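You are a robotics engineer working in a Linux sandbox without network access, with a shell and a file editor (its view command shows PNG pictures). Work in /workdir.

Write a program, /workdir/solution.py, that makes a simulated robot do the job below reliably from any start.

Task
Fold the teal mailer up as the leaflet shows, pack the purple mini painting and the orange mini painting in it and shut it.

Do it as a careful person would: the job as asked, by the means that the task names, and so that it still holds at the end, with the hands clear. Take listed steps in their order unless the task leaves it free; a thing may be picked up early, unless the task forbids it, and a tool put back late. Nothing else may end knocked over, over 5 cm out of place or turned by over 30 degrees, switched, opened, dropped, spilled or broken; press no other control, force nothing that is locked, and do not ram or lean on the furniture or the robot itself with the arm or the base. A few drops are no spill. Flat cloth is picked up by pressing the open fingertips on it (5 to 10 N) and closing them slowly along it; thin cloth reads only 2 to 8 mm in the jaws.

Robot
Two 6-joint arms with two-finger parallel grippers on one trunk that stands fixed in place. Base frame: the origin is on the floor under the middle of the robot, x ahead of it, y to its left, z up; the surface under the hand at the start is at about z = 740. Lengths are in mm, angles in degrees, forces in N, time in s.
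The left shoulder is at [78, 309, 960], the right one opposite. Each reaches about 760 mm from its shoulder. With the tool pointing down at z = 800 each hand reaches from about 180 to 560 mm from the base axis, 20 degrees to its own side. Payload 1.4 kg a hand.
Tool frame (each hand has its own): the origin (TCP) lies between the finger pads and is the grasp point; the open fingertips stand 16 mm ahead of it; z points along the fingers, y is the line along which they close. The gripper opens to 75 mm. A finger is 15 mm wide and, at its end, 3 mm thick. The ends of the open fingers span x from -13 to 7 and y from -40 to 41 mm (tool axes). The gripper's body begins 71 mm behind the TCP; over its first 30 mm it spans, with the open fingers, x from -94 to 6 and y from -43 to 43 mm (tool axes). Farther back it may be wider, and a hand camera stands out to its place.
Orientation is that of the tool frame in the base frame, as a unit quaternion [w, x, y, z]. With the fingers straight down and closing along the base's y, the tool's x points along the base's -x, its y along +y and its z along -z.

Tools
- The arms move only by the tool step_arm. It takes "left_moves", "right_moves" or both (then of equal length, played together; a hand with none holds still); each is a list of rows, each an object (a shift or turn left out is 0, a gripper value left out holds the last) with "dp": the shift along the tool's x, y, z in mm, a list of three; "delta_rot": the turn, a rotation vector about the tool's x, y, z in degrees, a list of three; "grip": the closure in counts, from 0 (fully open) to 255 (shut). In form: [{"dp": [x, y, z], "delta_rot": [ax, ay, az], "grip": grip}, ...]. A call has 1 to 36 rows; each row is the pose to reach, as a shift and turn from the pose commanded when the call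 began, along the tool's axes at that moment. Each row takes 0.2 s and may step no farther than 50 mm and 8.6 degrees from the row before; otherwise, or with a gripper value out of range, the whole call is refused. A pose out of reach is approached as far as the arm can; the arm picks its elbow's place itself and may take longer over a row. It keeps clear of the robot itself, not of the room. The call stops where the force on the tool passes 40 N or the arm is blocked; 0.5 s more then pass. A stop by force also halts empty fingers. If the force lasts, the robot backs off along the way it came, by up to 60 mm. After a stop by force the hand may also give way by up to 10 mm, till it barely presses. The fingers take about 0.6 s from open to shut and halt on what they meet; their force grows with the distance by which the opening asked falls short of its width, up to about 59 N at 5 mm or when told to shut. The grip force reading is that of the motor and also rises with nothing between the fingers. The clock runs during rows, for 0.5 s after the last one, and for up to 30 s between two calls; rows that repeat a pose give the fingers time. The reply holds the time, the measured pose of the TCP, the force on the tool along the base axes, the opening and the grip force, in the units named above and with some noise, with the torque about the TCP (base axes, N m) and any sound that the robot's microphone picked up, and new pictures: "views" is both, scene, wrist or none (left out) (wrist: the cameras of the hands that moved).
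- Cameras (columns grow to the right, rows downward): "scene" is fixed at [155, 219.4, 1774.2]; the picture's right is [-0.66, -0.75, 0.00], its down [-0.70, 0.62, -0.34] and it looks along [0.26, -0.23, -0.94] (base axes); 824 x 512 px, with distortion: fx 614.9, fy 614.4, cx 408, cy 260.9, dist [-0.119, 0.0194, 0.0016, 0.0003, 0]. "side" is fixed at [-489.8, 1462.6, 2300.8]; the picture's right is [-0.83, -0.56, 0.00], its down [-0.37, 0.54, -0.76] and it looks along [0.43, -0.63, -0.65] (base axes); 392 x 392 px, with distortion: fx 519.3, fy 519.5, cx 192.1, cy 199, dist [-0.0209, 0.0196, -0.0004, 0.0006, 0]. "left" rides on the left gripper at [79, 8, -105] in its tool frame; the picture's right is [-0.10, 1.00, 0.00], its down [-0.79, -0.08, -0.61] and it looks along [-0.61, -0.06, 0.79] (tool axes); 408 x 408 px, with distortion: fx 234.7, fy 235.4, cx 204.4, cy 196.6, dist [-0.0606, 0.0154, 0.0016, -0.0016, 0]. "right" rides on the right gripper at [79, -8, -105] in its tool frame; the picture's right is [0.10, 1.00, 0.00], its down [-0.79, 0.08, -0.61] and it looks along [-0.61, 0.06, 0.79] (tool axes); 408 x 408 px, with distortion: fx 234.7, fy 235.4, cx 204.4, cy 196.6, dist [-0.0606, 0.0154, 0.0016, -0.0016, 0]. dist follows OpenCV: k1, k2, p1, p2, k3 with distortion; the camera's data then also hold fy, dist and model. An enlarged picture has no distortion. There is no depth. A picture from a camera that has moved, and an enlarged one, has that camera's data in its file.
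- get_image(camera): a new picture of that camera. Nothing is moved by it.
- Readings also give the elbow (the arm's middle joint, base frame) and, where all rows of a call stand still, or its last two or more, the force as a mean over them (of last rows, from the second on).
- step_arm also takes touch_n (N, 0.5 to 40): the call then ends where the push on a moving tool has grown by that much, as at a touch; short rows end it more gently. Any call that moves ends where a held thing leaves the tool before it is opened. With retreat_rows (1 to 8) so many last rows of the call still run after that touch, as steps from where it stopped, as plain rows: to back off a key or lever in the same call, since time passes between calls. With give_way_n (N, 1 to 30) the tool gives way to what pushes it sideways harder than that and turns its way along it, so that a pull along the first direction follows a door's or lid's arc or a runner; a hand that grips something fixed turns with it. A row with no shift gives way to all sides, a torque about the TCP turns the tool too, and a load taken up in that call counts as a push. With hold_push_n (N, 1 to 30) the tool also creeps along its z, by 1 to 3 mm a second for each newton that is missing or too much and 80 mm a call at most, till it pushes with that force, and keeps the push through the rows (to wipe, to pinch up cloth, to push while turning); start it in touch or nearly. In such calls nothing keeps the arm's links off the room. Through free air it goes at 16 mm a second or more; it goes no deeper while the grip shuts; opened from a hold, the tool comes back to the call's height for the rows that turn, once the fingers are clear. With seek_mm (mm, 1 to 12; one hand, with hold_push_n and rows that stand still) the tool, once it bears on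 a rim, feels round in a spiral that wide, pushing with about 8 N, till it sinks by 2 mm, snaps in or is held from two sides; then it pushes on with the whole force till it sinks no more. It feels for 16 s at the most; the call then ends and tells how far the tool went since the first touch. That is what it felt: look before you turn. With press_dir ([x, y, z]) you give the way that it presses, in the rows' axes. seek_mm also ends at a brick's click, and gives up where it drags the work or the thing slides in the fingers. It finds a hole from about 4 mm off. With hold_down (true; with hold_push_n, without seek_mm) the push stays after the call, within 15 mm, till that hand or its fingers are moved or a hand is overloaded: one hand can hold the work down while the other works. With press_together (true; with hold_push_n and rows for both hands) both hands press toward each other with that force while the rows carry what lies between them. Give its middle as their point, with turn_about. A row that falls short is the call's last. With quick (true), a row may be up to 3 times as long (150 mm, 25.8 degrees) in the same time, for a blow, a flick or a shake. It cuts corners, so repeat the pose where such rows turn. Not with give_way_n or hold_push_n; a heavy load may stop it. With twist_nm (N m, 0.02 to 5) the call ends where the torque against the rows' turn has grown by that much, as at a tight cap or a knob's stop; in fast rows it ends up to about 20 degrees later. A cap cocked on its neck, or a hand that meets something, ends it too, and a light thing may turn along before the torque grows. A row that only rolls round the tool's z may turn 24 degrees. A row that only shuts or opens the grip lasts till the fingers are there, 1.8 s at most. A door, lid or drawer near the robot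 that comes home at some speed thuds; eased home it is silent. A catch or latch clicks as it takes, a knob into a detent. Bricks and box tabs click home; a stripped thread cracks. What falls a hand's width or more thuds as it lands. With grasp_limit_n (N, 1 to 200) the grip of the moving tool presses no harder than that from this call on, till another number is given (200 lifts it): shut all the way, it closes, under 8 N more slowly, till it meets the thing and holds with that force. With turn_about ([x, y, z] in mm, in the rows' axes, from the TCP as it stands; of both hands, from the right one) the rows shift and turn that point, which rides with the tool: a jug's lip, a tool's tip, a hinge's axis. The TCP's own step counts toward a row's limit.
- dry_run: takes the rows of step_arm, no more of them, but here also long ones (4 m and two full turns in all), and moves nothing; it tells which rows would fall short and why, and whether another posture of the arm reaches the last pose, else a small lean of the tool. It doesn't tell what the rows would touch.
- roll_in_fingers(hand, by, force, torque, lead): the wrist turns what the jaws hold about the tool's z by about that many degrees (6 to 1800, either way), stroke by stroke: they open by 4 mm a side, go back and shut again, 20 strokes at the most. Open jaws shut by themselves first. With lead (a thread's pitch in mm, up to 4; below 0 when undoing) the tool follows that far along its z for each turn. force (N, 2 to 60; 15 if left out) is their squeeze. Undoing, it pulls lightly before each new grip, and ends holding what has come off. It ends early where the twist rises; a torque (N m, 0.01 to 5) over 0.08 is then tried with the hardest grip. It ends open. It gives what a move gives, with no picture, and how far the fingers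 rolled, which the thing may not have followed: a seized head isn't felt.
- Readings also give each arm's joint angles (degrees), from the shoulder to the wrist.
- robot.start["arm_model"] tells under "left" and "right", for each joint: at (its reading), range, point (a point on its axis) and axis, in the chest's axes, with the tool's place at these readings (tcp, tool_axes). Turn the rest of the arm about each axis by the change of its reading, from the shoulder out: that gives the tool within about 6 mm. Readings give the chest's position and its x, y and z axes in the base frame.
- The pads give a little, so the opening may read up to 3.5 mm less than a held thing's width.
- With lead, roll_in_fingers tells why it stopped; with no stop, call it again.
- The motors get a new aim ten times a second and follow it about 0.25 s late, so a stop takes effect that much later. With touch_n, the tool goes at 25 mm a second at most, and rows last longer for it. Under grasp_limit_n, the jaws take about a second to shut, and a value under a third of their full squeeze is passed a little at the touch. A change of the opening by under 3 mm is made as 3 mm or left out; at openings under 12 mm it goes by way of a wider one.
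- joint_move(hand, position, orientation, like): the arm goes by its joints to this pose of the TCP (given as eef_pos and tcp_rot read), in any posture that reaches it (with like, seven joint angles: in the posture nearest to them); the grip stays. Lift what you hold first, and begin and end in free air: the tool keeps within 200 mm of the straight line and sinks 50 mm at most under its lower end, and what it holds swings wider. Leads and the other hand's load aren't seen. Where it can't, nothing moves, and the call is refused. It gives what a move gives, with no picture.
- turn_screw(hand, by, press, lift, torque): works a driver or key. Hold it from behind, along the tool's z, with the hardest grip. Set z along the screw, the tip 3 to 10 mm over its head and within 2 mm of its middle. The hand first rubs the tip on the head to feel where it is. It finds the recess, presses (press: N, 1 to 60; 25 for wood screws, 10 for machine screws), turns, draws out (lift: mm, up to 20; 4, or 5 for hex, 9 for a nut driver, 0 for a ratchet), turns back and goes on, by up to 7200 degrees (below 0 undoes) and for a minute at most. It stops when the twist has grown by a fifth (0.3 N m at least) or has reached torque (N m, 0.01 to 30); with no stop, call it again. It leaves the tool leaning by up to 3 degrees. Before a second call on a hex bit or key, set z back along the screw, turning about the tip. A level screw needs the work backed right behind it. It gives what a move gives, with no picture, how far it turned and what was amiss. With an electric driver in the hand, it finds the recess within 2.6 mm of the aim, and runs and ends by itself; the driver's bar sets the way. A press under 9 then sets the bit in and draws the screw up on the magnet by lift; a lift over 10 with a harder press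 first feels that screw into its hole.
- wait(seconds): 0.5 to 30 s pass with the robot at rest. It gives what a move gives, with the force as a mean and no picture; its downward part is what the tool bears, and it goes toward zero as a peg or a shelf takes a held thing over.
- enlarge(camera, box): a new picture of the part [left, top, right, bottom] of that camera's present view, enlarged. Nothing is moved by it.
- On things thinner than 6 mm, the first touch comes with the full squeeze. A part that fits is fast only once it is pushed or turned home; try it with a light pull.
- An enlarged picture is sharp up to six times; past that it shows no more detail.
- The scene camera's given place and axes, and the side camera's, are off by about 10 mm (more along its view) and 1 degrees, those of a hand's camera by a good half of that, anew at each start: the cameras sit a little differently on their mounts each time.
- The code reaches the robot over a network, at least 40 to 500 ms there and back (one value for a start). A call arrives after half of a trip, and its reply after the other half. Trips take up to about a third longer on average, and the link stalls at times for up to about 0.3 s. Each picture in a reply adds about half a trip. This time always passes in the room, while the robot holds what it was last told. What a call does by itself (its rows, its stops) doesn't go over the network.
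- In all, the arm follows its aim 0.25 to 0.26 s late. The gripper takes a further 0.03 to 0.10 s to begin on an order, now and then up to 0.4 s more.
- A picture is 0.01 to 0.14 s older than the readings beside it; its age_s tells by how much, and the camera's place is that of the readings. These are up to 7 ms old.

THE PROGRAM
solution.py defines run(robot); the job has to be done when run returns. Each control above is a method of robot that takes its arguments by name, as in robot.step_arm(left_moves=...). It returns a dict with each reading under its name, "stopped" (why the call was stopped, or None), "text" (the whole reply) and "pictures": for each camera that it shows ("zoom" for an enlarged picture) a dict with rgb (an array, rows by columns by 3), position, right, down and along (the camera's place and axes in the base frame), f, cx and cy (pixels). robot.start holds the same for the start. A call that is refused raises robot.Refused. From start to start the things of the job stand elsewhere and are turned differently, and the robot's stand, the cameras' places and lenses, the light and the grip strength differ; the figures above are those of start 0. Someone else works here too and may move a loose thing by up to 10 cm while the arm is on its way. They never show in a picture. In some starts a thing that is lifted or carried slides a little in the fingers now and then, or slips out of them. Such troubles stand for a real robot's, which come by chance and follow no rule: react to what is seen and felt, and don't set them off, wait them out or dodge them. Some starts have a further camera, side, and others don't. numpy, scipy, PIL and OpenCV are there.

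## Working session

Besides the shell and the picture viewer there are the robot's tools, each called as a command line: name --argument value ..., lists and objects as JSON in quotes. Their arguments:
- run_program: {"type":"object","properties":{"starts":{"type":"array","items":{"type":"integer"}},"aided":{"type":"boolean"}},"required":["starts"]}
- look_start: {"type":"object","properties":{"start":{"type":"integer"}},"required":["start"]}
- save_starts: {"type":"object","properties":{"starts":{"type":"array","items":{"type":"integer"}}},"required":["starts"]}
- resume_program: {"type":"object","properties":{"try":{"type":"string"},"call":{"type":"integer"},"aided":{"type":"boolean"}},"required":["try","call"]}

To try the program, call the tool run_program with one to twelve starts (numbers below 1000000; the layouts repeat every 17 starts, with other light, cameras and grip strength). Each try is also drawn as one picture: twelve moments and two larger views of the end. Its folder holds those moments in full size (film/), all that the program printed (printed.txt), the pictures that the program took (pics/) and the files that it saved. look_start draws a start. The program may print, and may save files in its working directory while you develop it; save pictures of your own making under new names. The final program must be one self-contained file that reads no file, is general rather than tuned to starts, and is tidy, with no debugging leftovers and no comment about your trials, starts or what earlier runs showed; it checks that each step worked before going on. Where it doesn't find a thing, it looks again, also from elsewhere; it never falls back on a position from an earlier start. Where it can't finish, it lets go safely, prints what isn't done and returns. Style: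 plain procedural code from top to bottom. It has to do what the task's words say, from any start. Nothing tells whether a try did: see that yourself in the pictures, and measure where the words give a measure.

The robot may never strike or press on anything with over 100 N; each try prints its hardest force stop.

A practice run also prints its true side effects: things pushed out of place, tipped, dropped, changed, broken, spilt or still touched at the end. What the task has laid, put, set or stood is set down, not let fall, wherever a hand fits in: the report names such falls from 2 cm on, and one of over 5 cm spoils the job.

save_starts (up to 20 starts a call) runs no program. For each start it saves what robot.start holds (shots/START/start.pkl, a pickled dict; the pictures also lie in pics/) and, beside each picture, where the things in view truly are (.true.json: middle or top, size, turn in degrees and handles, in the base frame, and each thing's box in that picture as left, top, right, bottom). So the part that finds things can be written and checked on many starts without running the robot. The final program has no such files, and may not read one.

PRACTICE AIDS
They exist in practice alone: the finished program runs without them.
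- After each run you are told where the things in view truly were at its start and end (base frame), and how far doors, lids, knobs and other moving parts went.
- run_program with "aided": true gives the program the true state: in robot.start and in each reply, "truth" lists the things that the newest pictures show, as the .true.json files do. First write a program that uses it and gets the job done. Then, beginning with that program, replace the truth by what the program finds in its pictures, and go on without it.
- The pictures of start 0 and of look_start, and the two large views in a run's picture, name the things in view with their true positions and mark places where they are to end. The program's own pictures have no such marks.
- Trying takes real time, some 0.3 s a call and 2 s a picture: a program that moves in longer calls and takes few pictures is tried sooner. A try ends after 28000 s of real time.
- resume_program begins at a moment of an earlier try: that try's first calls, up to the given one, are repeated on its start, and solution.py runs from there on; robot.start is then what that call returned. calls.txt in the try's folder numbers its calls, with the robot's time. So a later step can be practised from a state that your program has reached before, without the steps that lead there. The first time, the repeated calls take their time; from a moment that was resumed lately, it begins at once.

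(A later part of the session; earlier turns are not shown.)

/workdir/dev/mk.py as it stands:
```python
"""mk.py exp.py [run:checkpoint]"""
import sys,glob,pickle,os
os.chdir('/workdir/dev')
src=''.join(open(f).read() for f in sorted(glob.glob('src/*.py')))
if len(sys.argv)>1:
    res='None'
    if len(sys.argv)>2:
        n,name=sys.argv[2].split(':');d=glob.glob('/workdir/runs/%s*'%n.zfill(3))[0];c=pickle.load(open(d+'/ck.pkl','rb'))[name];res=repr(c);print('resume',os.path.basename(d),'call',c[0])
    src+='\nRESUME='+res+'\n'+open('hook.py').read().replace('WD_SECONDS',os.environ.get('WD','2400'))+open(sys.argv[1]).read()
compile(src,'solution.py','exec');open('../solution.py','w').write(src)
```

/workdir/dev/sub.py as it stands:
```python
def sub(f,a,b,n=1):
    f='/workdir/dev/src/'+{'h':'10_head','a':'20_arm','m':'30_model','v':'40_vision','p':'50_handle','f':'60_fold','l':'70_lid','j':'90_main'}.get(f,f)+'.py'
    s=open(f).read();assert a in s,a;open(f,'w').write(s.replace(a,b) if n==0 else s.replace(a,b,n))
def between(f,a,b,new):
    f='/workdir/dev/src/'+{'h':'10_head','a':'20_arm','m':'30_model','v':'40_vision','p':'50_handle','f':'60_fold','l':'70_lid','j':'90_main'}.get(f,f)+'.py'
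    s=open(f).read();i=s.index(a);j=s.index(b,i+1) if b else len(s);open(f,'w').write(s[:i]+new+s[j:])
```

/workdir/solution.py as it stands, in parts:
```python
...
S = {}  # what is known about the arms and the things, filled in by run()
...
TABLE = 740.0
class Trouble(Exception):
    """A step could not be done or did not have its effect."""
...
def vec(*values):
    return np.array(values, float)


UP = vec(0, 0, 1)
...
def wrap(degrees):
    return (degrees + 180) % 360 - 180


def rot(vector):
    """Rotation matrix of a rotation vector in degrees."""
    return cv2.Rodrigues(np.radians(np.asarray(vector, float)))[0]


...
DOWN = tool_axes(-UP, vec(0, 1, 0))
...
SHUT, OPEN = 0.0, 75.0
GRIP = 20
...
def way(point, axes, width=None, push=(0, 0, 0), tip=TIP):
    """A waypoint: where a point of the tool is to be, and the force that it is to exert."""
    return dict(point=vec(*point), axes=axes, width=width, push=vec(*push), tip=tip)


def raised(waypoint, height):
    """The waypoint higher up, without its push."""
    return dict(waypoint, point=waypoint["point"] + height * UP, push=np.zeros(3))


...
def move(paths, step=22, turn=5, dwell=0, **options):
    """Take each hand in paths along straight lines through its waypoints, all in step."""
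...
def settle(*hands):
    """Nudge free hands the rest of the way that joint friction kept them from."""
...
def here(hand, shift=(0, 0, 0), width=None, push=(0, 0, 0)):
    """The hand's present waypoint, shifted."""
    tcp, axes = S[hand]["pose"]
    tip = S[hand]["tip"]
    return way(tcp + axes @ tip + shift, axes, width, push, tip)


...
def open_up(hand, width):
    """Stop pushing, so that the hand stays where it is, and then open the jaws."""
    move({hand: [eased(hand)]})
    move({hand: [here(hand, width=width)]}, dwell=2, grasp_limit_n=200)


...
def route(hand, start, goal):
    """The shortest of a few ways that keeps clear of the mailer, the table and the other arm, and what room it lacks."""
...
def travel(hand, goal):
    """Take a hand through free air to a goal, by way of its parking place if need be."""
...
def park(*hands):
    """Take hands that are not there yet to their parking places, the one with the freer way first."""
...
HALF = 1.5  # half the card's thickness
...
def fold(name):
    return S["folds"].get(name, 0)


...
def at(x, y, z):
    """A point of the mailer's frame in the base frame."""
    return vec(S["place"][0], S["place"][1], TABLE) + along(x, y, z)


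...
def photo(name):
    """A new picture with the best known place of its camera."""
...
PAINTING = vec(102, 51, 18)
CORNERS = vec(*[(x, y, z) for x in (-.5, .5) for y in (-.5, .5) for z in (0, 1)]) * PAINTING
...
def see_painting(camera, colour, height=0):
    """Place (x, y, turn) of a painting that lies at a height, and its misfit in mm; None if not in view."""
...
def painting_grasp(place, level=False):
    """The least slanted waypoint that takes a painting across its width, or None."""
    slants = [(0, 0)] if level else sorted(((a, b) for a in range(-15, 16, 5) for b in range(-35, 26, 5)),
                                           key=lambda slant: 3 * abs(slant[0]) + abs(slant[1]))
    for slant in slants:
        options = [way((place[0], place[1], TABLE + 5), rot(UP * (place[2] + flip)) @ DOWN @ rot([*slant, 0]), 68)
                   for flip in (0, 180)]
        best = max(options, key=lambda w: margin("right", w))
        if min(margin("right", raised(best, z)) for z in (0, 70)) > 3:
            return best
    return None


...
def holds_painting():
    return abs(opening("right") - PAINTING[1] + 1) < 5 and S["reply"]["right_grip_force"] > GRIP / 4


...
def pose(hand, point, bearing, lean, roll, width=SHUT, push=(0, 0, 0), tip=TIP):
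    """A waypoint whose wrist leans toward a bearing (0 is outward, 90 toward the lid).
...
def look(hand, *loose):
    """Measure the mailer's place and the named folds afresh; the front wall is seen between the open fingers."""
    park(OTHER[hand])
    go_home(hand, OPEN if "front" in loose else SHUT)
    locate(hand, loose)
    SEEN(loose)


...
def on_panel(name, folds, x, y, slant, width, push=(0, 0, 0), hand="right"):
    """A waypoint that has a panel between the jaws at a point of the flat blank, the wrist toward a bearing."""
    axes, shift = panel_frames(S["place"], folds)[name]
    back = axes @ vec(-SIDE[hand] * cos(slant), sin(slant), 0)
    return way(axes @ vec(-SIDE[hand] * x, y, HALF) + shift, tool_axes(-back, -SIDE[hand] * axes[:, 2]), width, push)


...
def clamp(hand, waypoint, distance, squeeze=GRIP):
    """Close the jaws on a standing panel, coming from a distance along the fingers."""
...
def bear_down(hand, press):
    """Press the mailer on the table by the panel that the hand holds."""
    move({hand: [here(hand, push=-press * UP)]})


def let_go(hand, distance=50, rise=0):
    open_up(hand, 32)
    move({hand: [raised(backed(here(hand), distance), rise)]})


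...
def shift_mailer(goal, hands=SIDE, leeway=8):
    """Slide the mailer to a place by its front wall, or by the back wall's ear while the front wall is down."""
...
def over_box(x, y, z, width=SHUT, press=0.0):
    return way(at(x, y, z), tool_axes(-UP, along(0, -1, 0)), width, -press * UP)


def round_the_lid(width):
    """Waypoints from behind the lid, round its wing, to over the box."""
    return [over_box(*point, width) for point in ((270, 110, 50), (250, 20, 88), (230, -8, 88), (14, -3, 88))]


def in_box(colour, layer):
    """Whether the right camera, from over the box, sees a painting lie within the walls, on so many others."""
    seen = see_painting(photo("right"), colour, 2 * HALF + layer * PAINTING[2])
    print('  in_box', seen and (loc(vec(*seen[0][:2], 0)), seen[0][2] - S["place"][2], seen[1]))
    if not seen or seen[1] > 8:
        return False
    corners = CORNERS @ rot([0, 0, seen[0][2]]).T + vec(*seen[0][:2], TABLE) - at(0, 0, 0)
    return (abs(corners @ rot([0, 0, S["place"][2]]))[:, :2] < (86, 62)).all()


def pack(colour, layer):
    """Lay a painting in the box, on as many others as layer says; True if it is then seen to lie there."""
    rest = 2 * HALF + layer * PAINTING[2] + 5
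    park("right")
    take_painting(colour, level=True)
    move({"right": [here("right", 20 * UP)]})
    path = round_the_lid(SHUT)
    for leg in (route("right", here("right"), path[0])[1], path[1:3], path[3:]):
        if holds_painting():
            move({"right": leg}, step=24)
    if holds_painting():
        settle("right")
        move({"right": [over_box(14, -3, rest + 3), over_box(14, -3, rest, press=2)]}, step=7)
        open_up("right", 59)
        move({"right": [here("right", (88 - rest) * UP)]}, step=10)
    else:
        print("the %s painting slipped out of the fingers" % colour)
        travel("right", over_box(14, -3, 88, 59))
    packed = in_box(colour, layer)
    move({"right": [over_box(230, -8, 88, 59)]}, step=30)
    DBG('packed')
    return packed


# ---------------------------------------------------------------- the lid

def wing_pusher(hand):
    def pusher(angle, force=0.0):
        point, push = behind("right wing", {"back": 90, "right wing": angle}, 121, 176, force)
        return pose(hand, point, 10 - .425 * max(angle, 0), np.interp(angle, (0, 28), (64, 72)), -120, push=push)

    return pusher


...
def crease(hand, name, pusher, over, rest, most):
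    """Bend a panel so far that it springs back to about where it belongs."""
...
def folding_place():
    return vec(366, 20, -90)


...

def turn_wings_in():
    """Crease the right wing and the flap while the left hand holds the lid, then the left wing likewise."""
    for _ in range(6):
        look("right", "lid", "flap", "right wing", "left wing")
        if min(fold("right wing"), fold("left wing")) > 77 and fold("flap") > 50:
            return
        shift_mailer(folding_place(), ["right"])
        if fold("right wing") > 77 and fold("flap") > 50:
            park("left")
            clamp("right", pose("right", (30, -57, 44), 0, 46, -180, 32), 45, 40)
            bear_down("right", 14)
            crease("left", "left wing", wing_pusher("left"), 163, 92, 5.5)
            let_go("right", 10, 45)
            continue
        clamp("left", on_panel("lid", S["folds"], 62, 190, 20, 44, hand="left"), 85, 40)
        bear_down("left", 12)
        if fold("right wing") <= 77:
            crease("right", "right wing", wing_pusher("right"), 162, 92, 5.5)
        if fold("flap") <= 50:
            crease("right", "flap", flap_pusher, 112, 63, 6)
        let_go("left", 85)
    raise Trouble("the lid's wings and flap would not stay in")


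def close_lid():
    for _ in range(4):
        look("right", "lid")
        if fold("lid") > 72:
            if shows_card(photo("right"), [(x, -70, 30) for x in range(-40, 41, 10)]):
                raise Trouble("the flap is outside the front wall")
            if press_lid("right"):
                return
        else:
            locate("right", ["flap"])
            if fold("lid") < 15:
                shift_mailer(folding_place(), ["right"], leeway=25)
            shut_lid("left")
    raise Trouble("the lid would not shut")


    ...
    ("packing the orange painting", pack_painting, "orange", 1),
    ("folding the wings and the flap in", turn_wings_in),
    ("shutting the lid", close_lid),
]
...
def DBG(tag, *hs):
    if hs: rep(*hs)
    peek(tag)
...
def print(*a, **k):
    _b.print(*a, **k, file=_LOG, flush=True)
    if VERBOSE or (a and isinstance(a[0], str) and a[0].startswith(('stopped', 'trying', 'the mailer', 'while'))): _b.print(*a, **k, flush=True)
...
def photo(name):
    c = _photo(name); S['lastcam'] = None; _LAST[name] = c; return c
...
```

View /tmp/v.png

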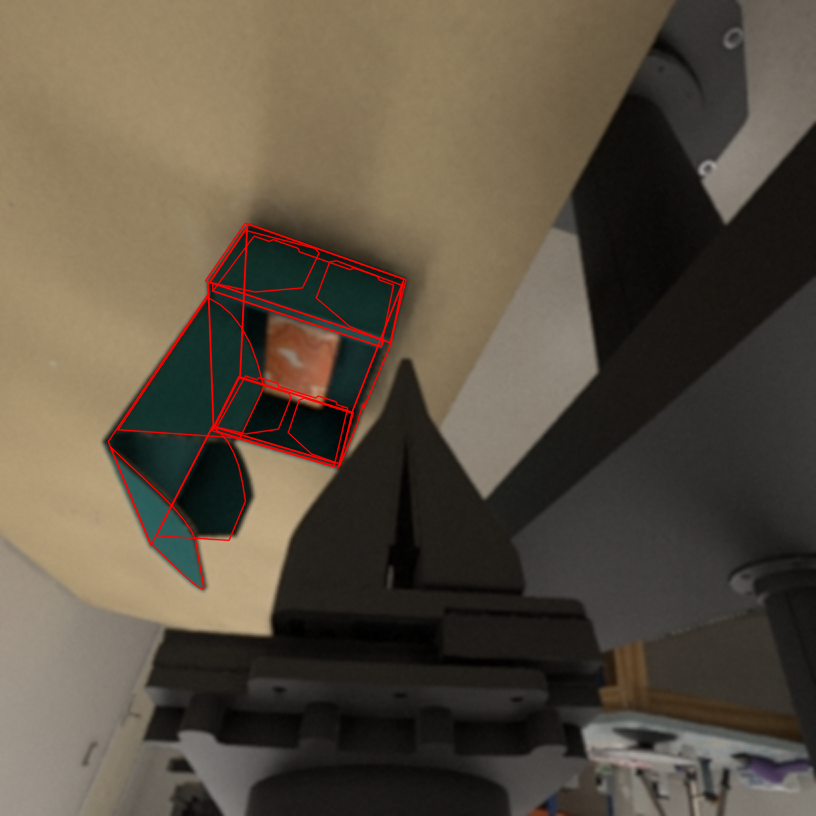

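```bash
cd /workdir/dev; rm -f ../solution.py; python3 - <<'EOF'
from sub import *
sub('p','''    """The least slanted waypoint that takes a painting across its width, or None."""''','''    """The least slanted waypoint that takes a painting across its width, or None.

    The level grasp, for packing, is off the middle, so that the gripper's body clears the box's left wall.
    """''')
sub('p','''        options = [way((place[0], place[1], TABLE + 5), rot(UP * (place[2] + flip)) @ DOWN @ rot([*slant, 0]), 68)
                   for flip in (0, 180)]
''','''        turns = [rot(UP * (place[2] + flip)) @ DOWN @ rot([*slant, 0]) for flip in (0, 180)]
        options = [way(vec(*place[:2], TABLE + 5) + level * 13 * axes[:, 0], axes, 68) for axes in turns]
''')
between('l','def in_box(colour, layer):','# ---------------------------------------------------------------- the lid','''def in_box(colour, layer):
    """Place of a painting in the mailer's frame, if the right camera sees it lie within the walls, on so many others."""
    seen = see_painting(photo("right"), colour, 2 * HALF + layer * PAINTING[2])
    if not seen or seen[1] > 8:
        return None
    x, y, _ = rot([0, 0, -S["place"][2]]) @ (vec(*seen[0][:2], TABLE) - at(0, 0, 0))
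    turn = wrap(2 * (seen[0][2] - S["place"][2])) / 2
    print('  in_box', vec(x, y, turn, seen[1]))
    corners = (CORNERS @ rot([0, 0, turn]).T)[:, :2] + (x, y)
    return (x, y, turn) if (abs(corners) < (86, 62)).all() else None


def pack(colour, layer):
    """Lay a painting in the box, on as many others as layer says; True if it is then seen to lie there."""
    rest = 2 * HALF + layer * PAINTING[2] + 5

    def set_down(x):
        move({"right": [over_box(x, -2, rest + 3), over_box(x, -2, rest, press=2)]}, step=7)
        open_up("right", 59)
        move({"right": [here("right", (88 - rest) * UP)]}, step=10)

    park("right")
    take_painting(colour, level=True)
    move({"right": [here("right", 20 * UP)]})
    path = round_the_lid(SHUT)
    for leg in (route("right", here("right"), path[0])[1], path[1:3], path[3:]):
        if holds_painting():
            move({"right": leg}, step=24)
    if holds_painting():
        settle("right")
        set_down(14)
    else:
        print("the %s painting slipped out of the fingers" % colour)
        travel("right", over_box(14, -2, 88, 59))
    place = in_box(colour, layer)
    if place and abs(place[0]) > 10 and abs(place[1]) < 9 and abs(place[2]) < 5:
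        # Off the middle it would be in a wing's way.
        grasp = over_box(14 + max(place[0], 0), place[1], rest, 62)
        move({"right": [raised(grasp, 25)]}, step=10)
        settle("right")
        move({"right": [grasp]}, step=7)
        move({"right": [dict(grasp, width=SHUT)]}, dwell=4, grasp_limit_n=GRIP)
        move({"right": [here("right", 3 * UP)]})
        set_down(14 + max(-place[0], 0))
        place = in_box(colour, layer)
    move({"right": [over_box(230, -8, 88, 59)]}, step=30)
    DBG('packed')
    return place is not None


''')
sub('l','(14, -3, 88))]','(14, -2, 88))]')
between('j','def turn_wings_in():','def close_lid','''def turn_right_wing_in():
    """Crease the right wing and the flap while the left hand holds the lid."""
    for _ in range(4):
        look("right", "lid", "flap", "right wing")
        if fold("right wing") > 77 and fold("flap") > 50:
            return
        shift_mailer(folding_place(), ["right"])
        clamp("left", on_panel("lid", S["folds"], 62, 190, 20, 44, hand="left"), 85, 40)
        bear_down("left", 12)
        if fold("right wing") <= 77:
            crease("right", "right wing", wing_pusher("right"), 162, 92, 5.5)
        if fold("flap") <= 50:
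            crease("right", "flap", flap_pusher, 112, 63, 6)
        let_go("left", 85)
    raise Trouble("the lid's right wing and flap would not stay in")


def turn_left_wing_in():
    """Crease the left wing while the right hand holds the front wall."""
    for _ in range(4):
        look("left", "lid", "left wing")
        if fold("left wing") > 77:
            return
        shift_mailer(folding_place(), ["right"])
        park("left")
        clamp("right", pose("right", (30, -57, 44), 0, 46, -180, 32), 45, 40)
        bear_down("right", 14)
        crease("left", "left wing", wing_pusher("left"), 163, 92, 5.5)
        let_go("right", 10, 45)
    raise Trouble("the lid's left wing would not stay in")


''')
sub('j','''    ("folding the wings and the flap in", turn_wings_in),
''','''    ("folding the right wing and the flap in", turn_right_wing_in),
    ("folding the left wing in", turn_left_wing_in),
''')
EOF
cat > x1.py <<'EOF'
VERBOSE=False
_tp=take_painting
def take_painting(colour, level=False):
    # dev: purple is gripped in the middle, to try the re-centring
    global painting_grasp
    g=painting_grasp
    if colour=='purple':
        def painting_grasp(place, level=False):
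            w=g(place,level); return w and dict(w,point=w['point']-level*16*w['axes'][:,0])
    try: return _tp(colour,level)
    finally: painting_grasp=g
EOF
python3 mk.py x1.py 088_start54:s10
```

```text
resume 088_start54 call 654
```

resume_program --try "088_start54" --call 654 --aided true

```text
start 54: the program ran to its end; ended at 1508 s after 221 calls; force stops 0; side effects: none; picture: runs/098_start54/film.png
truly, at the start (base frame, mm): teal mailer middle [306.0, 155.0, 741.0], turned -166.0 degrees; purple mini painting middle [208.0, -163.0, 749.0], turned -17.0 degrees; teal mailer inside top [307.0, 152.0, 743.0], turned -166.0 degrees; orange mini painting middle [463.0, -170.0, 749.0], turned 66.0 degrees; teal mailer tuck flap middle [370.0, -94.0, 741.0], turned to -0.0 degrees (shut 90.0, open 0.0); teal mailer back wall middle [328.0, 70.0, 741.0], turned to -0.0 degrees (shut 90.0, open 0.0); teal mailer right lid wing middle [252.0, -39.0, 741.0], turned to 0.0 degrees (shut 90.0, open 0.0); teal mailer lid middle [349.0, -14.0, 741.0], turned to -0.0 degrees (shut 90.0, open 0.0); teal mailer front wall middle [284.0, 240.0, 741.0], turned to 0.0 degrees (shut 90.0, open 0.0); teal mailer right outer wall middle [190.0, 126.0, 741.0], turned to -0.0 degrees (shut 90.0, open 0.0); teal mailer left outer wall middle [422.0, 185.0, 741.0], turned to -0.0 degrees (shut 90.0, open 0.0); teal mailer right back ear middle [221.0, 44.0, 741.0], turned to 0.0 degrees (shut 90.0, open 0.0); teal mailer left back ear middle [434.0, 99.0, 741.0], turned to 0.0 degrees (shut 90.0, open 0.0); teal mailer right front ear middle [178.0, 212.0, 741.0], turned to -0.0 degrees (shut 90.0, open 0.0); teal mailer left front ear middle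 [391.0, 267.0, 741.0], turned to -0.0 degrees (shut 90.0, open 0.0); teal mailer right wall top middle [156.0, 117.0, 741.0], turned to -0.0 degrees (shut 90.0, open 0.0)
truly, at the end (base frame, mm): teal mailer middle [369.0, 18.0, 741.0], turned -92.0 degrees; purple mini painting middle [371.0, 18.0, 752.0], turned 88.0 degrees; teal mailer inside top [373.0, 18.0, 743.0], turned -92.0 degrees; orange mini painting middle [372.0, 15.0, 770.0], turned 88.0 degrees; teal mailer right wall top middle [366.0, -67.0, 805.0], turned to 80.5 degrees (shut 90.0, open 0.0); teal mailer left wall top middle [372.0, 103.0, 805.0], turned to 80.9 degrees (shut 90.0, open 0.0); teal mailer right front ear middle [334.0, -66.0, 772.0], turned to 89.5 degrees (shut 90.0, open 0.0); teal mailer right outer wall middle [366.0, -71.0, 773.0], turned to 89.6 degrees (shut 90.0, open 0.0); teal mailer right inner wall middle [366.0, -63.0, 775.0], turned to 98.8 degrees (shut 90.0, open 0.0); teal mailer right lid wing middle [367.0, -57.0, 779.0], turned to 95.6 degrees (shut 90.0, open 0.0); teal mailer right back ear middle [396.0, -68.0, 771.0], turned to 89.5 degrees (shut 90.0, open 0.0); teal mailer left front ear middle [340.0, 104.0, 772.0], turned to 89.5 degrees (shut 90.0, open 0.0); teal mailer left outer wall middle [372.0, 106.0, 773.0], turned to 89.6 degrees (shut 90.0, open 0.0); teal mailer left inner wall middle [372.0, 99.0, 775.0], turned to 98.4 degrees (shut 90.0, open 0.0); teal mailer left lid wing middle [373.0, 94.0, 779.0], turned to 91.6 degrees (shut 90.0, open 0.0); teal mailer left back ear middle [403.0, 102.0, 771.0], turned to 89.5 degrees (shut 90.0, open 0.0)
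truly, parts that move: teal mailer tuck flap turns from 90 (shut) to 0 (open) degrees: -0 at the start, -0.5 to 120.4 on the way, 88.3 at the end; teal mailer back wall turns from 90 (shut) to 0 (open) degrees: -0 at the start, -0.8 to 127.6 on the way, 91.1 at the end; teal mailer right lid wing turns from 90 (shut) to 0 (open) degrees: 0 at the start, -10.8 to 165.9 on the way, 95.6 at the end; teal mailer lid turns from 90 (shut) to 0 (open) degrees: -0 at the start, -4.7 to 91.3 on the way, 91.3 at the end; teal mailer front wall turns from 90 (shut) to 0 (open) degrees: 0 at the start, 0 to 138.4 on the way, 89.3 at the end; teal mailer right outer wall turns from 90 (shut) to 0 (open) degrees: -0 at the start, -10.3 to 91.7 on the way, 89.6 at the end; teal mailer left outer wall turns from 90 (shut) to 0 (open) degrees: -0 at the start, -0.1 to 90.5 on the way, 89.6 at the end; teal mailer right back ear turns from 90 (shut) to 0 (open) degrees: 0 at the start, -4.3 to 147.4 on the way, 89.5 at the end
the mailer is folded, packed and shut
```

```bash
cd /workdir/runs; sed -E 's/ (LBE|LFE|RBE|RFE|LIW|LOW|RIW|ROW|LWTp|RWTp)=[0-9]+//g;s/\[[0-9]*:F[^]]*\]/./g' 098_start54/log.txt | grep "in_box\|see\|pressed\|>>" | cut -c1-150; cd ../dev; echo "" > x0.py; WD=20000 python3 mk.py x0.py
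```

```text
  see [362.6  19.4 -90.9] {}
  T1156 seen box [371.0, 12.0, 741.0] -93.0 0 BW=89 FW=89
  see [ 376.3   19.2 -128.1] {}
  T1175 seen box [385.0, 12.0, 741.0] -131.0 0 BW=90 FW=89
  in_box [18.2 -3.   0.3  2.6]
  in_box [-5.6 -3.2 -0.2  2.6]
  see [ 377.1   19.2 -128.2] {}
  T1228 seen box [385.0, 12.0, 741.0] -131.0 0 BW=90 FW=89
  in_box [-2.7 -3.9 -0.5  2.4]
  see [ 376.3   19.7 -128.4] {'lid': -1, 'flap': 1, 'right wing': 2}
  T1266 seen box [385.0, 12.0, 741.0] -131.0 0 BW=90 FW=89
  see [361.4  23.9 -90.6] {}
  T1286 seen box [371.0, 16.0, 741.0] -93.0 0 BW=90 FW=89
  see [360.7  22.5 -91.1] {'lid': 2, 'flap': 63, 'right wing': 99}
  T1362 seen box [367.0, 16.0, 741.0] -92.0 0 BW=90 FW=89 RLW=96 TF=66
  see [362.2  25.2 -89.7] {'lid': 1, 'left wing': -2}
  T1370 seen box [367.0, 16.0, 741.0] -92.0 0 BW=90 FW=89 RLW=96 TF=66
  see [362.4  26.7 -90. ] {'lid': -3, 'left wing': 91}
  T1426 seen box [369.0, 17.0, 741.0] -92.0 0 BW=89 FW=90 LLW=92 RLW=96 TF=66
  see [362.5  24.2 -91. ] {'lid': 0}
  T1434 seen box [369.0, 17.0, 741.0] -92.0 0 BW=89 FW=90 LLW=92 RLW=96 TF=66
  see [359.7  25.8 -89.9] {'lid': 85}
  T1488 seen box [369.0, 18.0, 741.0] -92.0 0 BW=91 FW=89 LLW=92 L=82 RLW=96 TF=97
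  T1501 pressed box [369.0, 18.0, 741.0] -92.0 0 BW=91 FW=89 LLW=92 L=91 RLW=96 TF=88
```

run_program --starts '[58,59,61,63,64,65,66,67,68,69]' --aided true

```text
start 58: the program ran to its end; ended at 1495 s after 826 calls; force stops 0; side effects: none; picture: runs/099_start58/film.png
truly, at the start (base frame, mm): teal mailer middle [323.0, 199.0, 741.0], turned -108.0 degrees; purple mini painting middle [353.0, -182.0, 749.0], turned -9.0 degrees; teal mailer inside top [327.0, 198.0, 743.0], turned -108.0 degrees; orange mini painting middle [553.0, -90.0, 749.0], turned 62.0 degrees; teal mailer right inner wall middle [265.0, 19.0, 741.0], turned to 0.0 degrees (shut 90.0, open 0.0); teal mailer front wall middle [239.0, 225.0, 741.0], turned to 0.0 degrees (shut 90.0, open 0.0); teal mailer right front ear middle [207.0, 120.0, 741.0], turned to -0.0 degrees (shut 90.0, open 0.0); teal mailer right wall top middle [276.0, 51.0, 741.0], turned to 0.0 degrees (shut 90.0, open 0.0); teal mailer right outer wall middle [286.0, 85.0, 741.0], turned to -0.0 degrees (shut 90.0, open 0.0); teal mailer back wall middle [407.0, 172.0, 741.0], turned to -0.0 degrees (shut 90.0, open 0.0); teal mailer right back ear middle [372.0, 68.0, 741.0], turned to 0.0 degrees (shut 90.0, open 0.0); teal mailer left front ear middle [273.0, 330.0, 741.0], turned to -0.0 degrees (shut 90.0, open 0.0); teal mailer left outer wall middle [359.0, 313.0, 741.0], turned to -0.0 degrees (shut 90.0, open 0.0); teal mailer left back ear middle [439.0, 277.0, 741.0], turned to 0.0 degrees (shut 90.0, open 0.0); teal mailer left wall top middle [370.0, 347.0, 741.0], turned to 0.0 degrees (shut 90.0, open 0.0); teal mailer lid middle [489.0, 146.0, 741.0], turned to -0.0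 degrees (shut 90.0, open 0.0)
truly, at the end (base frame, mm): teal mailer middle [364.0, 20.0, 741.0], turned -90.0 degrees; purple mini painting middle [361.0, 20.0, 752.0], turned 90.0 degrees; teal mailer inside top [368.0, 20.0, 743.0], turned -90.0 degrees; orange mini painting middle [363.0, 19.0, 770.0], turned 90.0 degrees; teal mailer right wall top middle [364.0, -65.0, 805.0], turned to 87.2 degrees (shut 90.0, open 0.0); teal mailer right front ear middle [332.0, -65.0, 772.0], turned to 89.5 degrees (shut 90.0, open 0.0); teal mailer right outer wall middle [364.0, -68.0, 773.0], turned to 89.6 degrees (shut 90.0, open 0.0); teal mailer right inner wall middle [364.0, -61.0, 774.0], turned to 92.2 degrees (shut 90.0, open 0.0); teal mailer right lid wing middle [365.0, -54.0, 779.0], turned to 97.4 degrees (shut 90.0, open 0.0); teal mailer left wall top middle [364.0, 105.0, 804.0], turned to 91.0 degrees (shut 90.0, open 0.0); teal mailer right back ear middle [395.0, -65.0, 771.0], turned to 89.5 degrees (shut 90.0, open 0.0); teal mailer left front ear middle [332.0, 105.0, 772.0], turned to 89.5 degrees (shut 90.0, open 0.0); teal mailer left outer wall middle [364.0, 109.0, 773.0], turned to 89.6 degrees (shut 90.0, open 0.0); teal mailer left lid wing middle [365.0, 98.0, 779.0], turned to 89.0 degrees (shut 90.0, open 0.0); teal mailer left inner wall middle [364.0, 102.0, 773.0], turned to 88.3 degrees (shut 90.0, open 0.0); teal mailer left back ear middle [395.0, 105.0, 771.0], turned to 89.5 degrees (shut 90.0, open 0.0)
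truly, parts that move: teal mailer right inner wall turns from 90 (shut) to 0 (open) degrees: 0 at the start, 0 to 106.7 on the way, 92.2 at the end; teal mailer front wall turns from 90 (shut) to 0 (open) degrees: 0 at the start, 0 to 138.2 on the way, 89.3 at the end; teal mailer right front ear turns from 90 (shut) to 0 (open) degrees: -0 at the start, -6.7 to 154.4 on the way, 89.5 at the end; teal mailer right wall top turns from 90 (shut) to 0 (open) degrees: 0 at the start, 0 to 92.9 on the way, 87.2 at the end; teal mailer right outer wall turns from 90 (shut) to 0 (open) degrees: -0 at the start, -6.4 to 91.4 on the way, 89.6 at the end; teal mailer back wall turns from 90 (shut) to 0 (open) degrees: -0 at the start, -0.5 to 131 on the way, 91.1 at the end; teal mailer right back ear turns from 90 (shut) to 0 (open) degrees: 0 at the start, -3.3 to 147.4 on the way, 89.5 at the end; teal mailer left front ear turns from 90 (shut) to 0 (open) degrees: -0 at the start, -6.7 to 164 on the way, 89.5 at the end
the mailer is folded, packed and shut

start 59: the program ran to its end; ended at 1627 s after 889 calls; force stops 0; side effects: none; picture: runs/099_start59/film.png
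truly, at the start (base frame, mm): teal mailer middle [337.0, 148.0, 741.0], turned -81.0 degrees; purple mini painting middle [231.0, -116.0, 749.0], turned 81.0 degrees; teal mailer inside top [340.0, 149.0, 743.0], turned -81.0 degrees; orange mini painting middle [424.0, -203.0, 749.0], turned 102.0 degrees; teal mailer right inner wall middle [366.0, -39.0, 741.0], turned to 0.0 degrees (shut 90.0, open 0.0); teal mailer right wall top middle [361.0, -5.0, 741.0], turned to 0.0 degrees (shut 90.0, open 0.0); teal mailer right outer wall middle [355.0, 30.0, 741.0], turned to -0.0 degrees (shut 90.0, open 0.0); teal mailer front wall middle [250.0, 134.0, 741.0], turned to 0.0 degrees (shut 90.0, open 0.0); teal mailer right front ear middle [268.0, 26.0, 741.0], turned to -0.0 degrees (shut 90.0, open 0.0); teal mailer left front ear middle [234.0, 243.0, 741.0], turned to -0.0 degrees (shut 90.0, open 0.0); teal mailer left outer wall middle [318.0, 267.0, 741.0], turned to -0.0 degrees (shut 90.0, open 0.0); teal mailer back wall middle [424.0, 162.0, 741.0], turned to -0.0 degrees (shut 90.0, open 0.0); teal mailer left wall top middle [312.0, 301.0, 741.0], turned to 0.0 degrees (shut 90.0, open 0.0); teal mailer right back ear middle [439.0, 53.0, 741.0], turned to 0.0 degrees (shut 90.0, open 0.0); teal mailer left back ear middle [405.0, 270.0, 741.0], turned to 0.0 degrees (shut 90.0, open 0.0); teal mailer left inner wall middle [307.0, 335.0, 741.0], turned to 0.0 degrees (shut 90.0, open 0.0)
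truly, at the end (base frame, mm): teal mailer middle [365.0, 23.0, 741.0], turned -90.0 degrees; purple mini painting middle [367.0, 19.0, 752.0], turned 92.0 degrees; orange mini painting middle [366.0, 20.0, 770.0], turned 92.0 degrees; teal mailer right wall top middle [365.0, -62.0, 804.0], turned to 92.6 degrees (shut 90.0, open 0.0); teal mailer right front ear middle [334.0, -63.0, 772.0], turned to 89.5 degrees (shut 90.0, open 0.0); teal mailer right outer wall middle [365.0, -66.0, 773.0], turned to 89.6 degrees (shut 90.0, open 0.0); teal mailer left wall top middle [364.0, 108.0, 805.0], turned to 89.4 degrees (shut 90.0, open 0.0); teal mailer right inner wall middle [365.0, -59.0, 773.0], turned to 86.7 degrees (shut 90.0, open 0.0); teal mailer right lid wing middle [366.0, -53.0, 779.0], turned to 92.8 degrees (shut 90.0, open 0.0); teal mailer right back ear middle [396.0, -62.0, 771.0], turned to 89.5 degrees (shut 90.0, open 0.0); teal mailer left front ear middle [332.0, 108.0, 772.0], turned to 89.5 degrees (shut 90.0, open 0.0); teal mailer left outer wall middle [364.0, 111.0, 773.0], turned to 89.6 degrees (shut 90.0, open 0.0); teal mailer left inner wall middle [364.0, 104.0, 774.0], turned to 90.0 degrees (shut 90.0, open 0.0); teal mailer left lid wing middle [365.0, 99.0, 779.0], turned to 91.3 degrees (shut 90.0, open 0.0); teal mailer left back ear middle [395.0, 108.0, 771.0], turned to 89.5 degrees (shut 90.0, open 0.0); teal mailer lid middle [365.0, 23.0, 802.0], turned to 91.3 degrees (shut 90.0, open 0.0)
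truly, parts that move: teal mailer right inner wall turns from 90 (shut) to 0 (open) degrees: 0 at the start, 0 to 108.9 on the way, 86.7 at the end; teal mailer right wall top turns from 90 (shut) to 0 (open) degrees: 0 at the start, 0 to 93.7 on the way, 92.6 at the end; teal mailer right outer wall turns from 90 (shut) to 0 (open) degrees: -0 at the start, -5.9 to 91.9 on the way, 89.6 at the end; teal mailer front wall turns from 90 (shut) to 0 (open) degrees: 0 at the start, 0 to 137.6 on the way, 89.3 at the end; teal mailer right front ear turns from 90 (shut) to 0 (open) degrees: -0 at the start, -5.5 to 159.4 on the way, 89.5 at the end; teal mailer left front ear turns from 90 (shut) to 0 (open) degrees: -0 at the start, -5.5 to 165.7 on the way, 89.5 at the end; teal mailer left outer wall turns from 90 (shut) to 0 (open) degrees: -0 at the start, -0.1 to 90.6 on the way, 89.6 at the end; teal mailer back wall turns from 90 (shut) to 0 (open) degrees: -0 at the start, -0.8 to 124.6 on the way, 91.2 at the end
the mailer is folded, packed and shut

start 61: the program ran to its end; ended at 1687 s after 837 calls; force stops 0; side effects: none; picture: runs/099_start61/film.png
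truly, at the start (base frame, mm): teal mailer middle [380.0, -3.0, 741.0], turned -65.0 degrees; purple mini painting middle [250.0, -315.0, 749.0], turned -98.0 degrees; teal mailer inside top [384.0, -1.0, 743.0], turned -65.0 degrees; orange mini painting middle [203.0, -148.0, 749.0], turned -61.0 degrees; teal mailer right front ear middle [349.0, -139.0, 741.0], turned to -0.0 degrees (shut 90.0, open 0.0); teal mailer right inner wall middle [461.0, -174.0, 741.0], turned to 0.0 degrees (shut 90.0, open 0.0); teal mailer right wall top middle [446.0, -143.0, 741.0], turned to 0.0 degrees (shut 90.0, open 0.0); teal mailer left inner wall middle [299.0, 168.0, 741.0], turned to 0.0 degrees (shut 90.0, open 0.0); teal mailer right outer wall middle [431.0, -111.0, 741.0], turned to -0.0 degrees (shut 90.0, open 0.0); teal mailer front wall middle [301.0, -40.0, 741.0], turned to 0.0 degrees (shut 90.0, open 0.0); teal mailer left wall top middle [314.0, 137.0, 741.0], turned to 0.0 degrees (shut 90.0, open 0.0); teal mailer left back ear middle [411.0, 134.0, 741.0], turned to 0.0 degrees (shut 90.0, open 0.0); teal mailer left outer wall middle [329.0, 106.0, 741.0], turned to -0.0 degrees (shut 90.0, open 0.0); teal mailer left lid wing middle [495.0, 163.0, 741.0], turned to 0.0 degrees (shut 90.0, open 0.0); teal mailer right back ear middle [505.0, -65.0, 741.0], turned to 0.0 degrees (shut 90.0, open 0.0); teal mailer left front ear middle [255.0, 59.0, 741.0], turned to -0.0 degrees (shut 90.0, open 0.0)
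truly, at the end (base frame, mm): teal mailer middle [375.0, 9.0, 741.0], turned -91.0 degrees; purple mini painting middle [371.0, 9.0, 752.0], turned -89.0 degrees; teal mailer inside top [379.0, 9.0, 743.0], turned -91.0 degrees; orange mini painting middle [371.0, 8.0, 770.0], turned 92.0 degrees; teal mailer right wall top middle [373.0, -76.0, 805.0], turned to 87.3 degrees (shut 90.0, open 0.0); teal mailer right front ear middle [342.0, -76.0, 772.0], turned to 89.5 degrees (shut 90.0, open 0.0); teal mailer right outer wall middle [373.0, -80.0, 773.0], turned to 89.6 degrees (shut 90.0, open 0.0); teal mailer left wall top middle [376.0, 94.0, 805.0], turned to 89.0 degrees (shut 90.0, open 0.0); teal mailer right inner wall middle [374.0, -73.0, 774.0], turned to 92.0 degrees (shut 90.0, open 0.0); teal mailer right lid wing middle [375.0, -66.0, 779.0], turned to 95.5 degrees (shut 90.0, open 0.0); teal mailer right back ear middle [404.0, -77.0, 771.0], turned to 89.5 degrees (shut 90.0, open 0.0); teal mailer left front ear middle [344.0, 94.0, 772.0], turned to 89.5 degrees (shut 90.0, open 0.0); teal mailer left outer wall middle [376.0, 97.0, 773.0], turned to 89.6 degrees (shut 90.0, open 0.0); teal mailer left inner wall middle [376.0, 90.0, 774.0], turned to 90.3 degrees (shut 90.0, open 0.0); teal mailer left lid wing middle [377.0, 84.0, 779.0], turned to 95.1 degrees (shut 90.0, open 0.0); teal mailer left back ear middle [407.0, 94.0, 771.0], turned to 89.5 degrees (shut 90.0, open 0.0)
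truly, parts that move: teal mailer right front ear turns from 90 (shut) to 0 (open) degrees: -0 at the start, -6.8 to 157.9 on the way, 89.5 at the end; teal mailer right inner wall turns from 90 (shut) to 0 (open) degrees: 0 at the start, 0 to 107 on the way, 92 at the end; teal mailer right wall top turns from 90 (shut) to 0 (open) degrees: 0 at the start, -0.1 to 95.9 on the way, 87.3 at the end; teal mailer left inner wall turns from 90 (shut) to 0 (open) degrees: 0 at the start, 0 to 110.9 on the way, 90.3 at the end; teal mailer right outer wall turns from 90 (shut) to 0 (open) degrees: -0 at the start, -8.2 to 92.2 on the way, 89.6 at the end; teal mailer front wall turns from 90 (shut) to 0 (open) degrees: 0 at the start, 0 to 138.2 on the way, 89.4 at the end; teal mailer left wall top turns from 90 (shut) to 0 (open) degrees: 0 at the start, 0 to 99 on the way, 89 at the end; teal mailer left back ear turns from 90 (shut) to 0 (open) degrees: 0 at the start, -6.7 to 164.1 on the way, 89.5 at the end
the mailer is folded, packed and shut

start 63: the program ran to its end; ended at 1735 s after 850 calls; force stops 0; side effects: none; picture: runs/099_start63/film.png
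truly, at the start (base frame, mm): teal mailer middle [307.0, 132.0, 741.0], turned -55.0 degrees; purple mini painting middle [292.0, -189.0, 749.0], turned 66.0 degrees; teal mailer inside top [310.0, 135.0, 743.0], turned -55.0 degrees; orange mini painting middle [410.0, -179.0, 749.0], turned 63.0 degrees; teal mailer front wall middle [236.0, 82.0, 741.0], turned to 0.0 degrees (shut 90.0, open 0.0); teal mailer right outer wall middle [376.0, 34.0, 741.0], turned to -0.0 degrees (shut 90.0, open 0.0); teal mailer back wall middle [379.0, 183.0, 741.0], turned to -0.0 degrees (shut 90.0, open 0.0); teal mailer right front ear middle [300.0, -8.0, 741.0], turned to -0.0 degrees (shut 90.0, open 0.0); teal mailer left outer wall middle [238.0, 230.0, 741.0], turned to -0.0 degrees (shut 90.0, open 0.0); teal mailer right wall top middle [396.0, 6.0, 741.0], turned to 0.0 degrees (shut 90.0, open 0.0); teal mailer right back ear middle [441.0, 92.0, 741.0], turned to 0.0 degrees (shut 90.0, open 0.0); teal mailer left front ear middle [173.0, 172.0, 741.0], turned to -0.0 degrees (shut 90.0, open 0.0); teal mailer left back ear middle [315.0, 272.0, 741.0], turned to 0.0 degrees (shut 90.0, open 0.0); teal mailer left wall top middle [218.0, 259.0, 741.0], turned to 0.0 degrees (shut 90.0, open 0.0); teal mailer right inner wall middle [416.0, -22.0, 741.0], turned to 0.0 degrees (shut 90.0, open 0.0); teal mailer lid middle [450.0, 233.0, 741.0], turned to -0.0 degrees (shut 90.0, open 0.0)
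truly, at the end (base frame, mm): teal mailer middle [354.0, 35.0, 741.0], turned -89.0 degrees; purple mini painting middle [351.0, 36.0, 752.0], turned 90.0 degrees; teal mailer inside top [358.0, 35.0, 743.0], turned -89.0 degrees; orange mini painting middle [353.0, 36.0, 770.0], turned 89.0 degrees; teal mailer right wall top middle [355.0, -51.0, 805.0], turned to 89.1 degrees (shut 90.0, open 0.0); teal mailer right front ear middle [323.0, -51.0, 772.0], turned to 89.5 degrees (shut 90.0, open 0.0); teal mailer right outer wall middle [355.0, -54.0, 773.0], turned to 89.6 degrees (shut 90.0, open 0.0); teal mailer right inner wall middle [355.0, -47.0, 774.0], turned to 90.2 degrees (shut 90.0, open 0.0); teal mailer right lid wing middle [356.0, -39.0, 779.0], turned to 97.6 degrees (shut 90.0, open 0.0); teal mailer left wall top middle [352.0, 120.0, 804.0], turned to 93.1 degrees (shut 90.0, open 0.0); teal mailer right back ear middle [386.0, -50.0, 771.0], turned to 89.5 degrees (shut 90.0, open 0.0); teal mailer left front ear middle [321.0, 119.0, 772.0], turned to 89.5 degrees (shut 90.0, open 0.0); teal mailer left outer wall middle [352.0, 123.0, 773.0], turned to 89.6 degrees (shut 90.0, open 0.0); teal mailer left inner wall middle [352.0, 116.0, 773.0], turned to 86.2 degrees (shut 90.0, open 0.0); teal mailer left lid wing middle [354.0, 111.0, 779.0], turned to 91.8 degrees (shut 90.0, open 0.0); teal mailer left back ear middle [383.0, 120.0, 771.0], turned to 89.5 degrees (shut 90.0, open 0.0)
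truly, parts that move: teal mailer front wall turns from 90 (shut) to 0 (open) degrees: 0 at the start, 0 to 139.3 on the way, 89.3 at the end; teal mailer right outer wall turns from 90 (shut) to 0 (open) degrees: -0 at the start, -5.8 to 91.7 on the way, 89.6 at the end; teal mailer back wall turns from 90 (shut) to 0 (open) degrees: -0 at the start, -0.6 to 124.7 on the way, 91.1 at the end; teal mailer right front ear turns from 90 (shut) to 0 (open) degrees: -0 at the start, -9 to 155 on the way, 89.5 at the end; teal mailer left outer wall turns from 90 (shut) to 0 (open) degrees: -0 at the start, -0.1 to 90.5 on the way, 89.6 at the end; teal mailer right wall top turns from 90 (shut) to 0 (open) degrees: 0 at the start, 0 to 97.6 on the way, 89.1 at the end; teal mailer right back ear turns from 90 (shut) to 0 (open) degrees: 0 at the start, -4.7 to 149.3 on the way, 89.5 at the end; teal mailer left front ear turns from 90 (shut) to 0 (open) degrees: -0 at the start, -9 to 164.9 on the way, 89.5 at the end
the mailer is folded, packed and shut

start 64: the program ran to its end; ended at 1421 s after 821 calls; force stops 0; side effects: none; picture: runs/099_start64/film.png
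truly, at the start (base frame, mm): teal mailer middle [406.0, 162.0, 741.0], turned -101.0 degrees; purple mini painting middle [425.0, -284.0, 749.0], turned -94.0 degrees; teal mailer inside top [410.0, 161.0, 743.0], turned -101.0 degrees; orange mini painting middle [561.0, -176.0, 749.0], turned 108.0 degrees; teal mailer front wall middle [320.0, 179.0, 741.0], turned to 0.0 degrees (shut 90.0, open 0.0); teal mailer right front ear middle [300.0, 70.0, 741.0], turned to -0.0 degrees (shut 90.0, open 0.0); teal mailer right outer wall middle [383.0, 44.0, 741.0], turned to -0.0 degrees (shut 90.0, open 0.0); teal mailer right wall top middle [376.0, 10.0, 741.0], turned to 0.0 degrees (shut 90.0, open 0.0); teal mailer left front ear middle [342.0, 286.0, 741.0], turned to -0.0 degrees (shut 90.0, open 0.0); teal mailer right inner wall middle [369.0, -24.0, 741.0], turned to 0.0 degrees (shut 90.0, open 0.0); teal mailer left outer wall middle [429.0, 279.0, 741.0], turned to -0.0 degrees (shut 90.0, open 0.0); teal mailer back wall middle [492.0, 145.0, 741.0], turned to -0.0 degrees (shut 90.0, open 0.0); teal mailer right back ear middle [470.0, 37.0, 741.0], turned to 0.0 degrees (shut 90.0, open 0.0); teal mailer left wall top middle [436.0, 314.0, 741.0], turned to 0.0 degrees (shut 90.0, open 0.0); teal mailer left back ear middle [512.0, 253.0, 741.0], turned to 0.0 degrees (shut 90.0, open 0.0); teal mailer left inner wall middle [443.0, 347.0, 741.0], turned to 0.0 degrees (shut 90.0, open 0.0)
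truly, at the end (base frame, mm): teal mailer middle [348.0, 33.0, 741.0], turned -90.0 degrees; purple mini painting middle [341.0, 32.0, 752.0], turned -90.0 degrees; teal mailer inside top [352.0, 33.0, 743.0], turned -90.0 degrees; orange mini painting middle [342.0, 34.0, 770.0], turned 90.0 degrees; teal mailer right wall top middle [349.0, -52.0, 804.0], turned to 91.7 degrees (shut 90.0, open 0.0); teal mailer left wall top middle [348.0, 118.0, 804.0], turned to 90.6 degrees (shut 90.0, open 0.0); teal mailer right front ear middle [317.0, -52.0, 772.0], turned to 89.5 degrees (shut 90.0, open 0.0); teal mailer right outer wall middle [349.0, -55.0, 773.0], turned to 89.6 degrees (shut 90.0, open 0.0); teal mailer right inner wall middle [349.0, -48.0, 773.0], turned to 87.6 degrees (shut 90.0, open 0.0); teal mailer right lid wing middle [350.0, -42.0, 779.0], turned to 93.6 degrees (shut 90.0, open 0.0); teal mailer left front ear middle [316.0, 118.0, 772.0], turned to 89.5 degrees (shut 90.0, open 0.0); teal mailer left outer wall middle [348.0, 122.0, 773.0], turned to 89.6 degrees (shut 90.0, open 0.0); teal mailer right back ear middle [380.0, -52.0, 771.0], turned to 89.5 degrees (shut 90.0, open 0.0); teal mailer left inner wall middle [348.0, 115.0, 773.0], turned to 88.8 degrees (shut 90.0, open 0.0); teal mailer left lid wing middle [349.0, 110.0, 779.0], turned to 91.2 degrees (shut 90.0, open 0.0); teal mailer left back ear middle [379.0, 119.0, 771.0], turned to 89.5 degrees (shut 90.0, open 0.0)
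truly, parts that move: teal mailer front wall turns from 90 (shut) to 0 (open) degrees: 0 at the start, 0 to 138.6 on the way, 89.3 at the end; teal mailer right front ear turns from 90 (shut) to 0 (open) degrees: -0 at the start, -7.6 to 155.9 on the way, 89.5 at the end; teal mailer right outer wall turns from 90 (shut) to 0 (open) degrees: -0 at the start, -6.1 to 91.5 on the way, 89.6 at the end; teal mailer right wall top turns from 90 (shut) to 0 (open) degrees: 0 at the start, -0.1 to 95.2 on the way, 91.7 at the end; teal mailer left front ear turns from 90 (shut) to 0 (open) degrees: -0 at the start, -7.6 to 166.6 on the way, 89.5 at the end; teal mailer right inner wall turns from 90 (shut) to 0 (open) degrees: 0 at the start, 0 to 105.3 on the way, 87.6 at the end; teal mailer left outer wall turns from 90 (shut) to 0 (open) degrees: -0 at the start, -0.1 to 90.4 on the way, 89.6 at the end; teal mailer back wall turns from 90 (shut) to 0 (open) degrees: -0 at the start, -0.2 to 127.5 on the way, 91.2 at the end
the mailer is folded, packed and shut

start 65: the program ran to its end; ended at 1395 s after 818 calls; force stops 0; side effects: none; picture: runs/099_start65/film.png
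truly, at the start (base frame, mm): teal mailer middle [352.0, 299.0, 741.0], turned -97.0 degrees; purple mini painting middle [445.0, -45.0, 749.0], turned -46.0 degrees; teal mailer inside top [356.0, 299.0, 743.0], turned -97.0 degrees; orange mini painting middle [274.0, -7.0, 749.0], turned 51.0 degrees; teal mailer left front ear middle [279.0, 418.0, 741.0], turned to -0.0 degrees (shut 90.0, open 0.0); teal mailer left outer wall middle [366.0, 418.0, 741.0], turned to -0.0 degrees (shut 90.0, open 0.0); teal mailer left wall top middle [370.0, 453.0, 741.0], turned to 0.0 degrees (shut 90.0, open 0.0); teal mailer front wall middle [265.0, 309.0, 741.0], turned to 0.0 degrees (shut 90.0, open 0.0); teal mailer left inner wall middle [374.0, 487.0, 741.0], turned to 0.0 degrees (shut 90.0, open 0.0); teal mailer left back ear middle [451.0, 398.0, 741.0], turned to 0.0 degrees (shut 90.0, open 0.0); teal mailer back wall middle [440.0, 289.0, 741.0], turned to -0.0 degrees (shut 90.0, open 0.0); teal mailer right front ear middle [254.0, 200.0, 741.0], turned to -0.0 degrees (shut 90.0, open 0.0); teal mailer right outer wall middle [338.0, 180.0, 741.0], turned to -0.0 degrees (shut 90.0, open 0.0); teal mailer left lid wing middle [537.0, 379.0, 741.0], turned to 0.0 degrees (shut 90.0, open 0.0); teal mailer right back ear middle [426.0, 180.0, 741.0], turned to 0.0 degrees (shut 90.0, open 0.0); teal mailer right wall top middle [334.0, 145.0, 741.0], turned to 0.0 degrees (shut 90.0, open 0.0)
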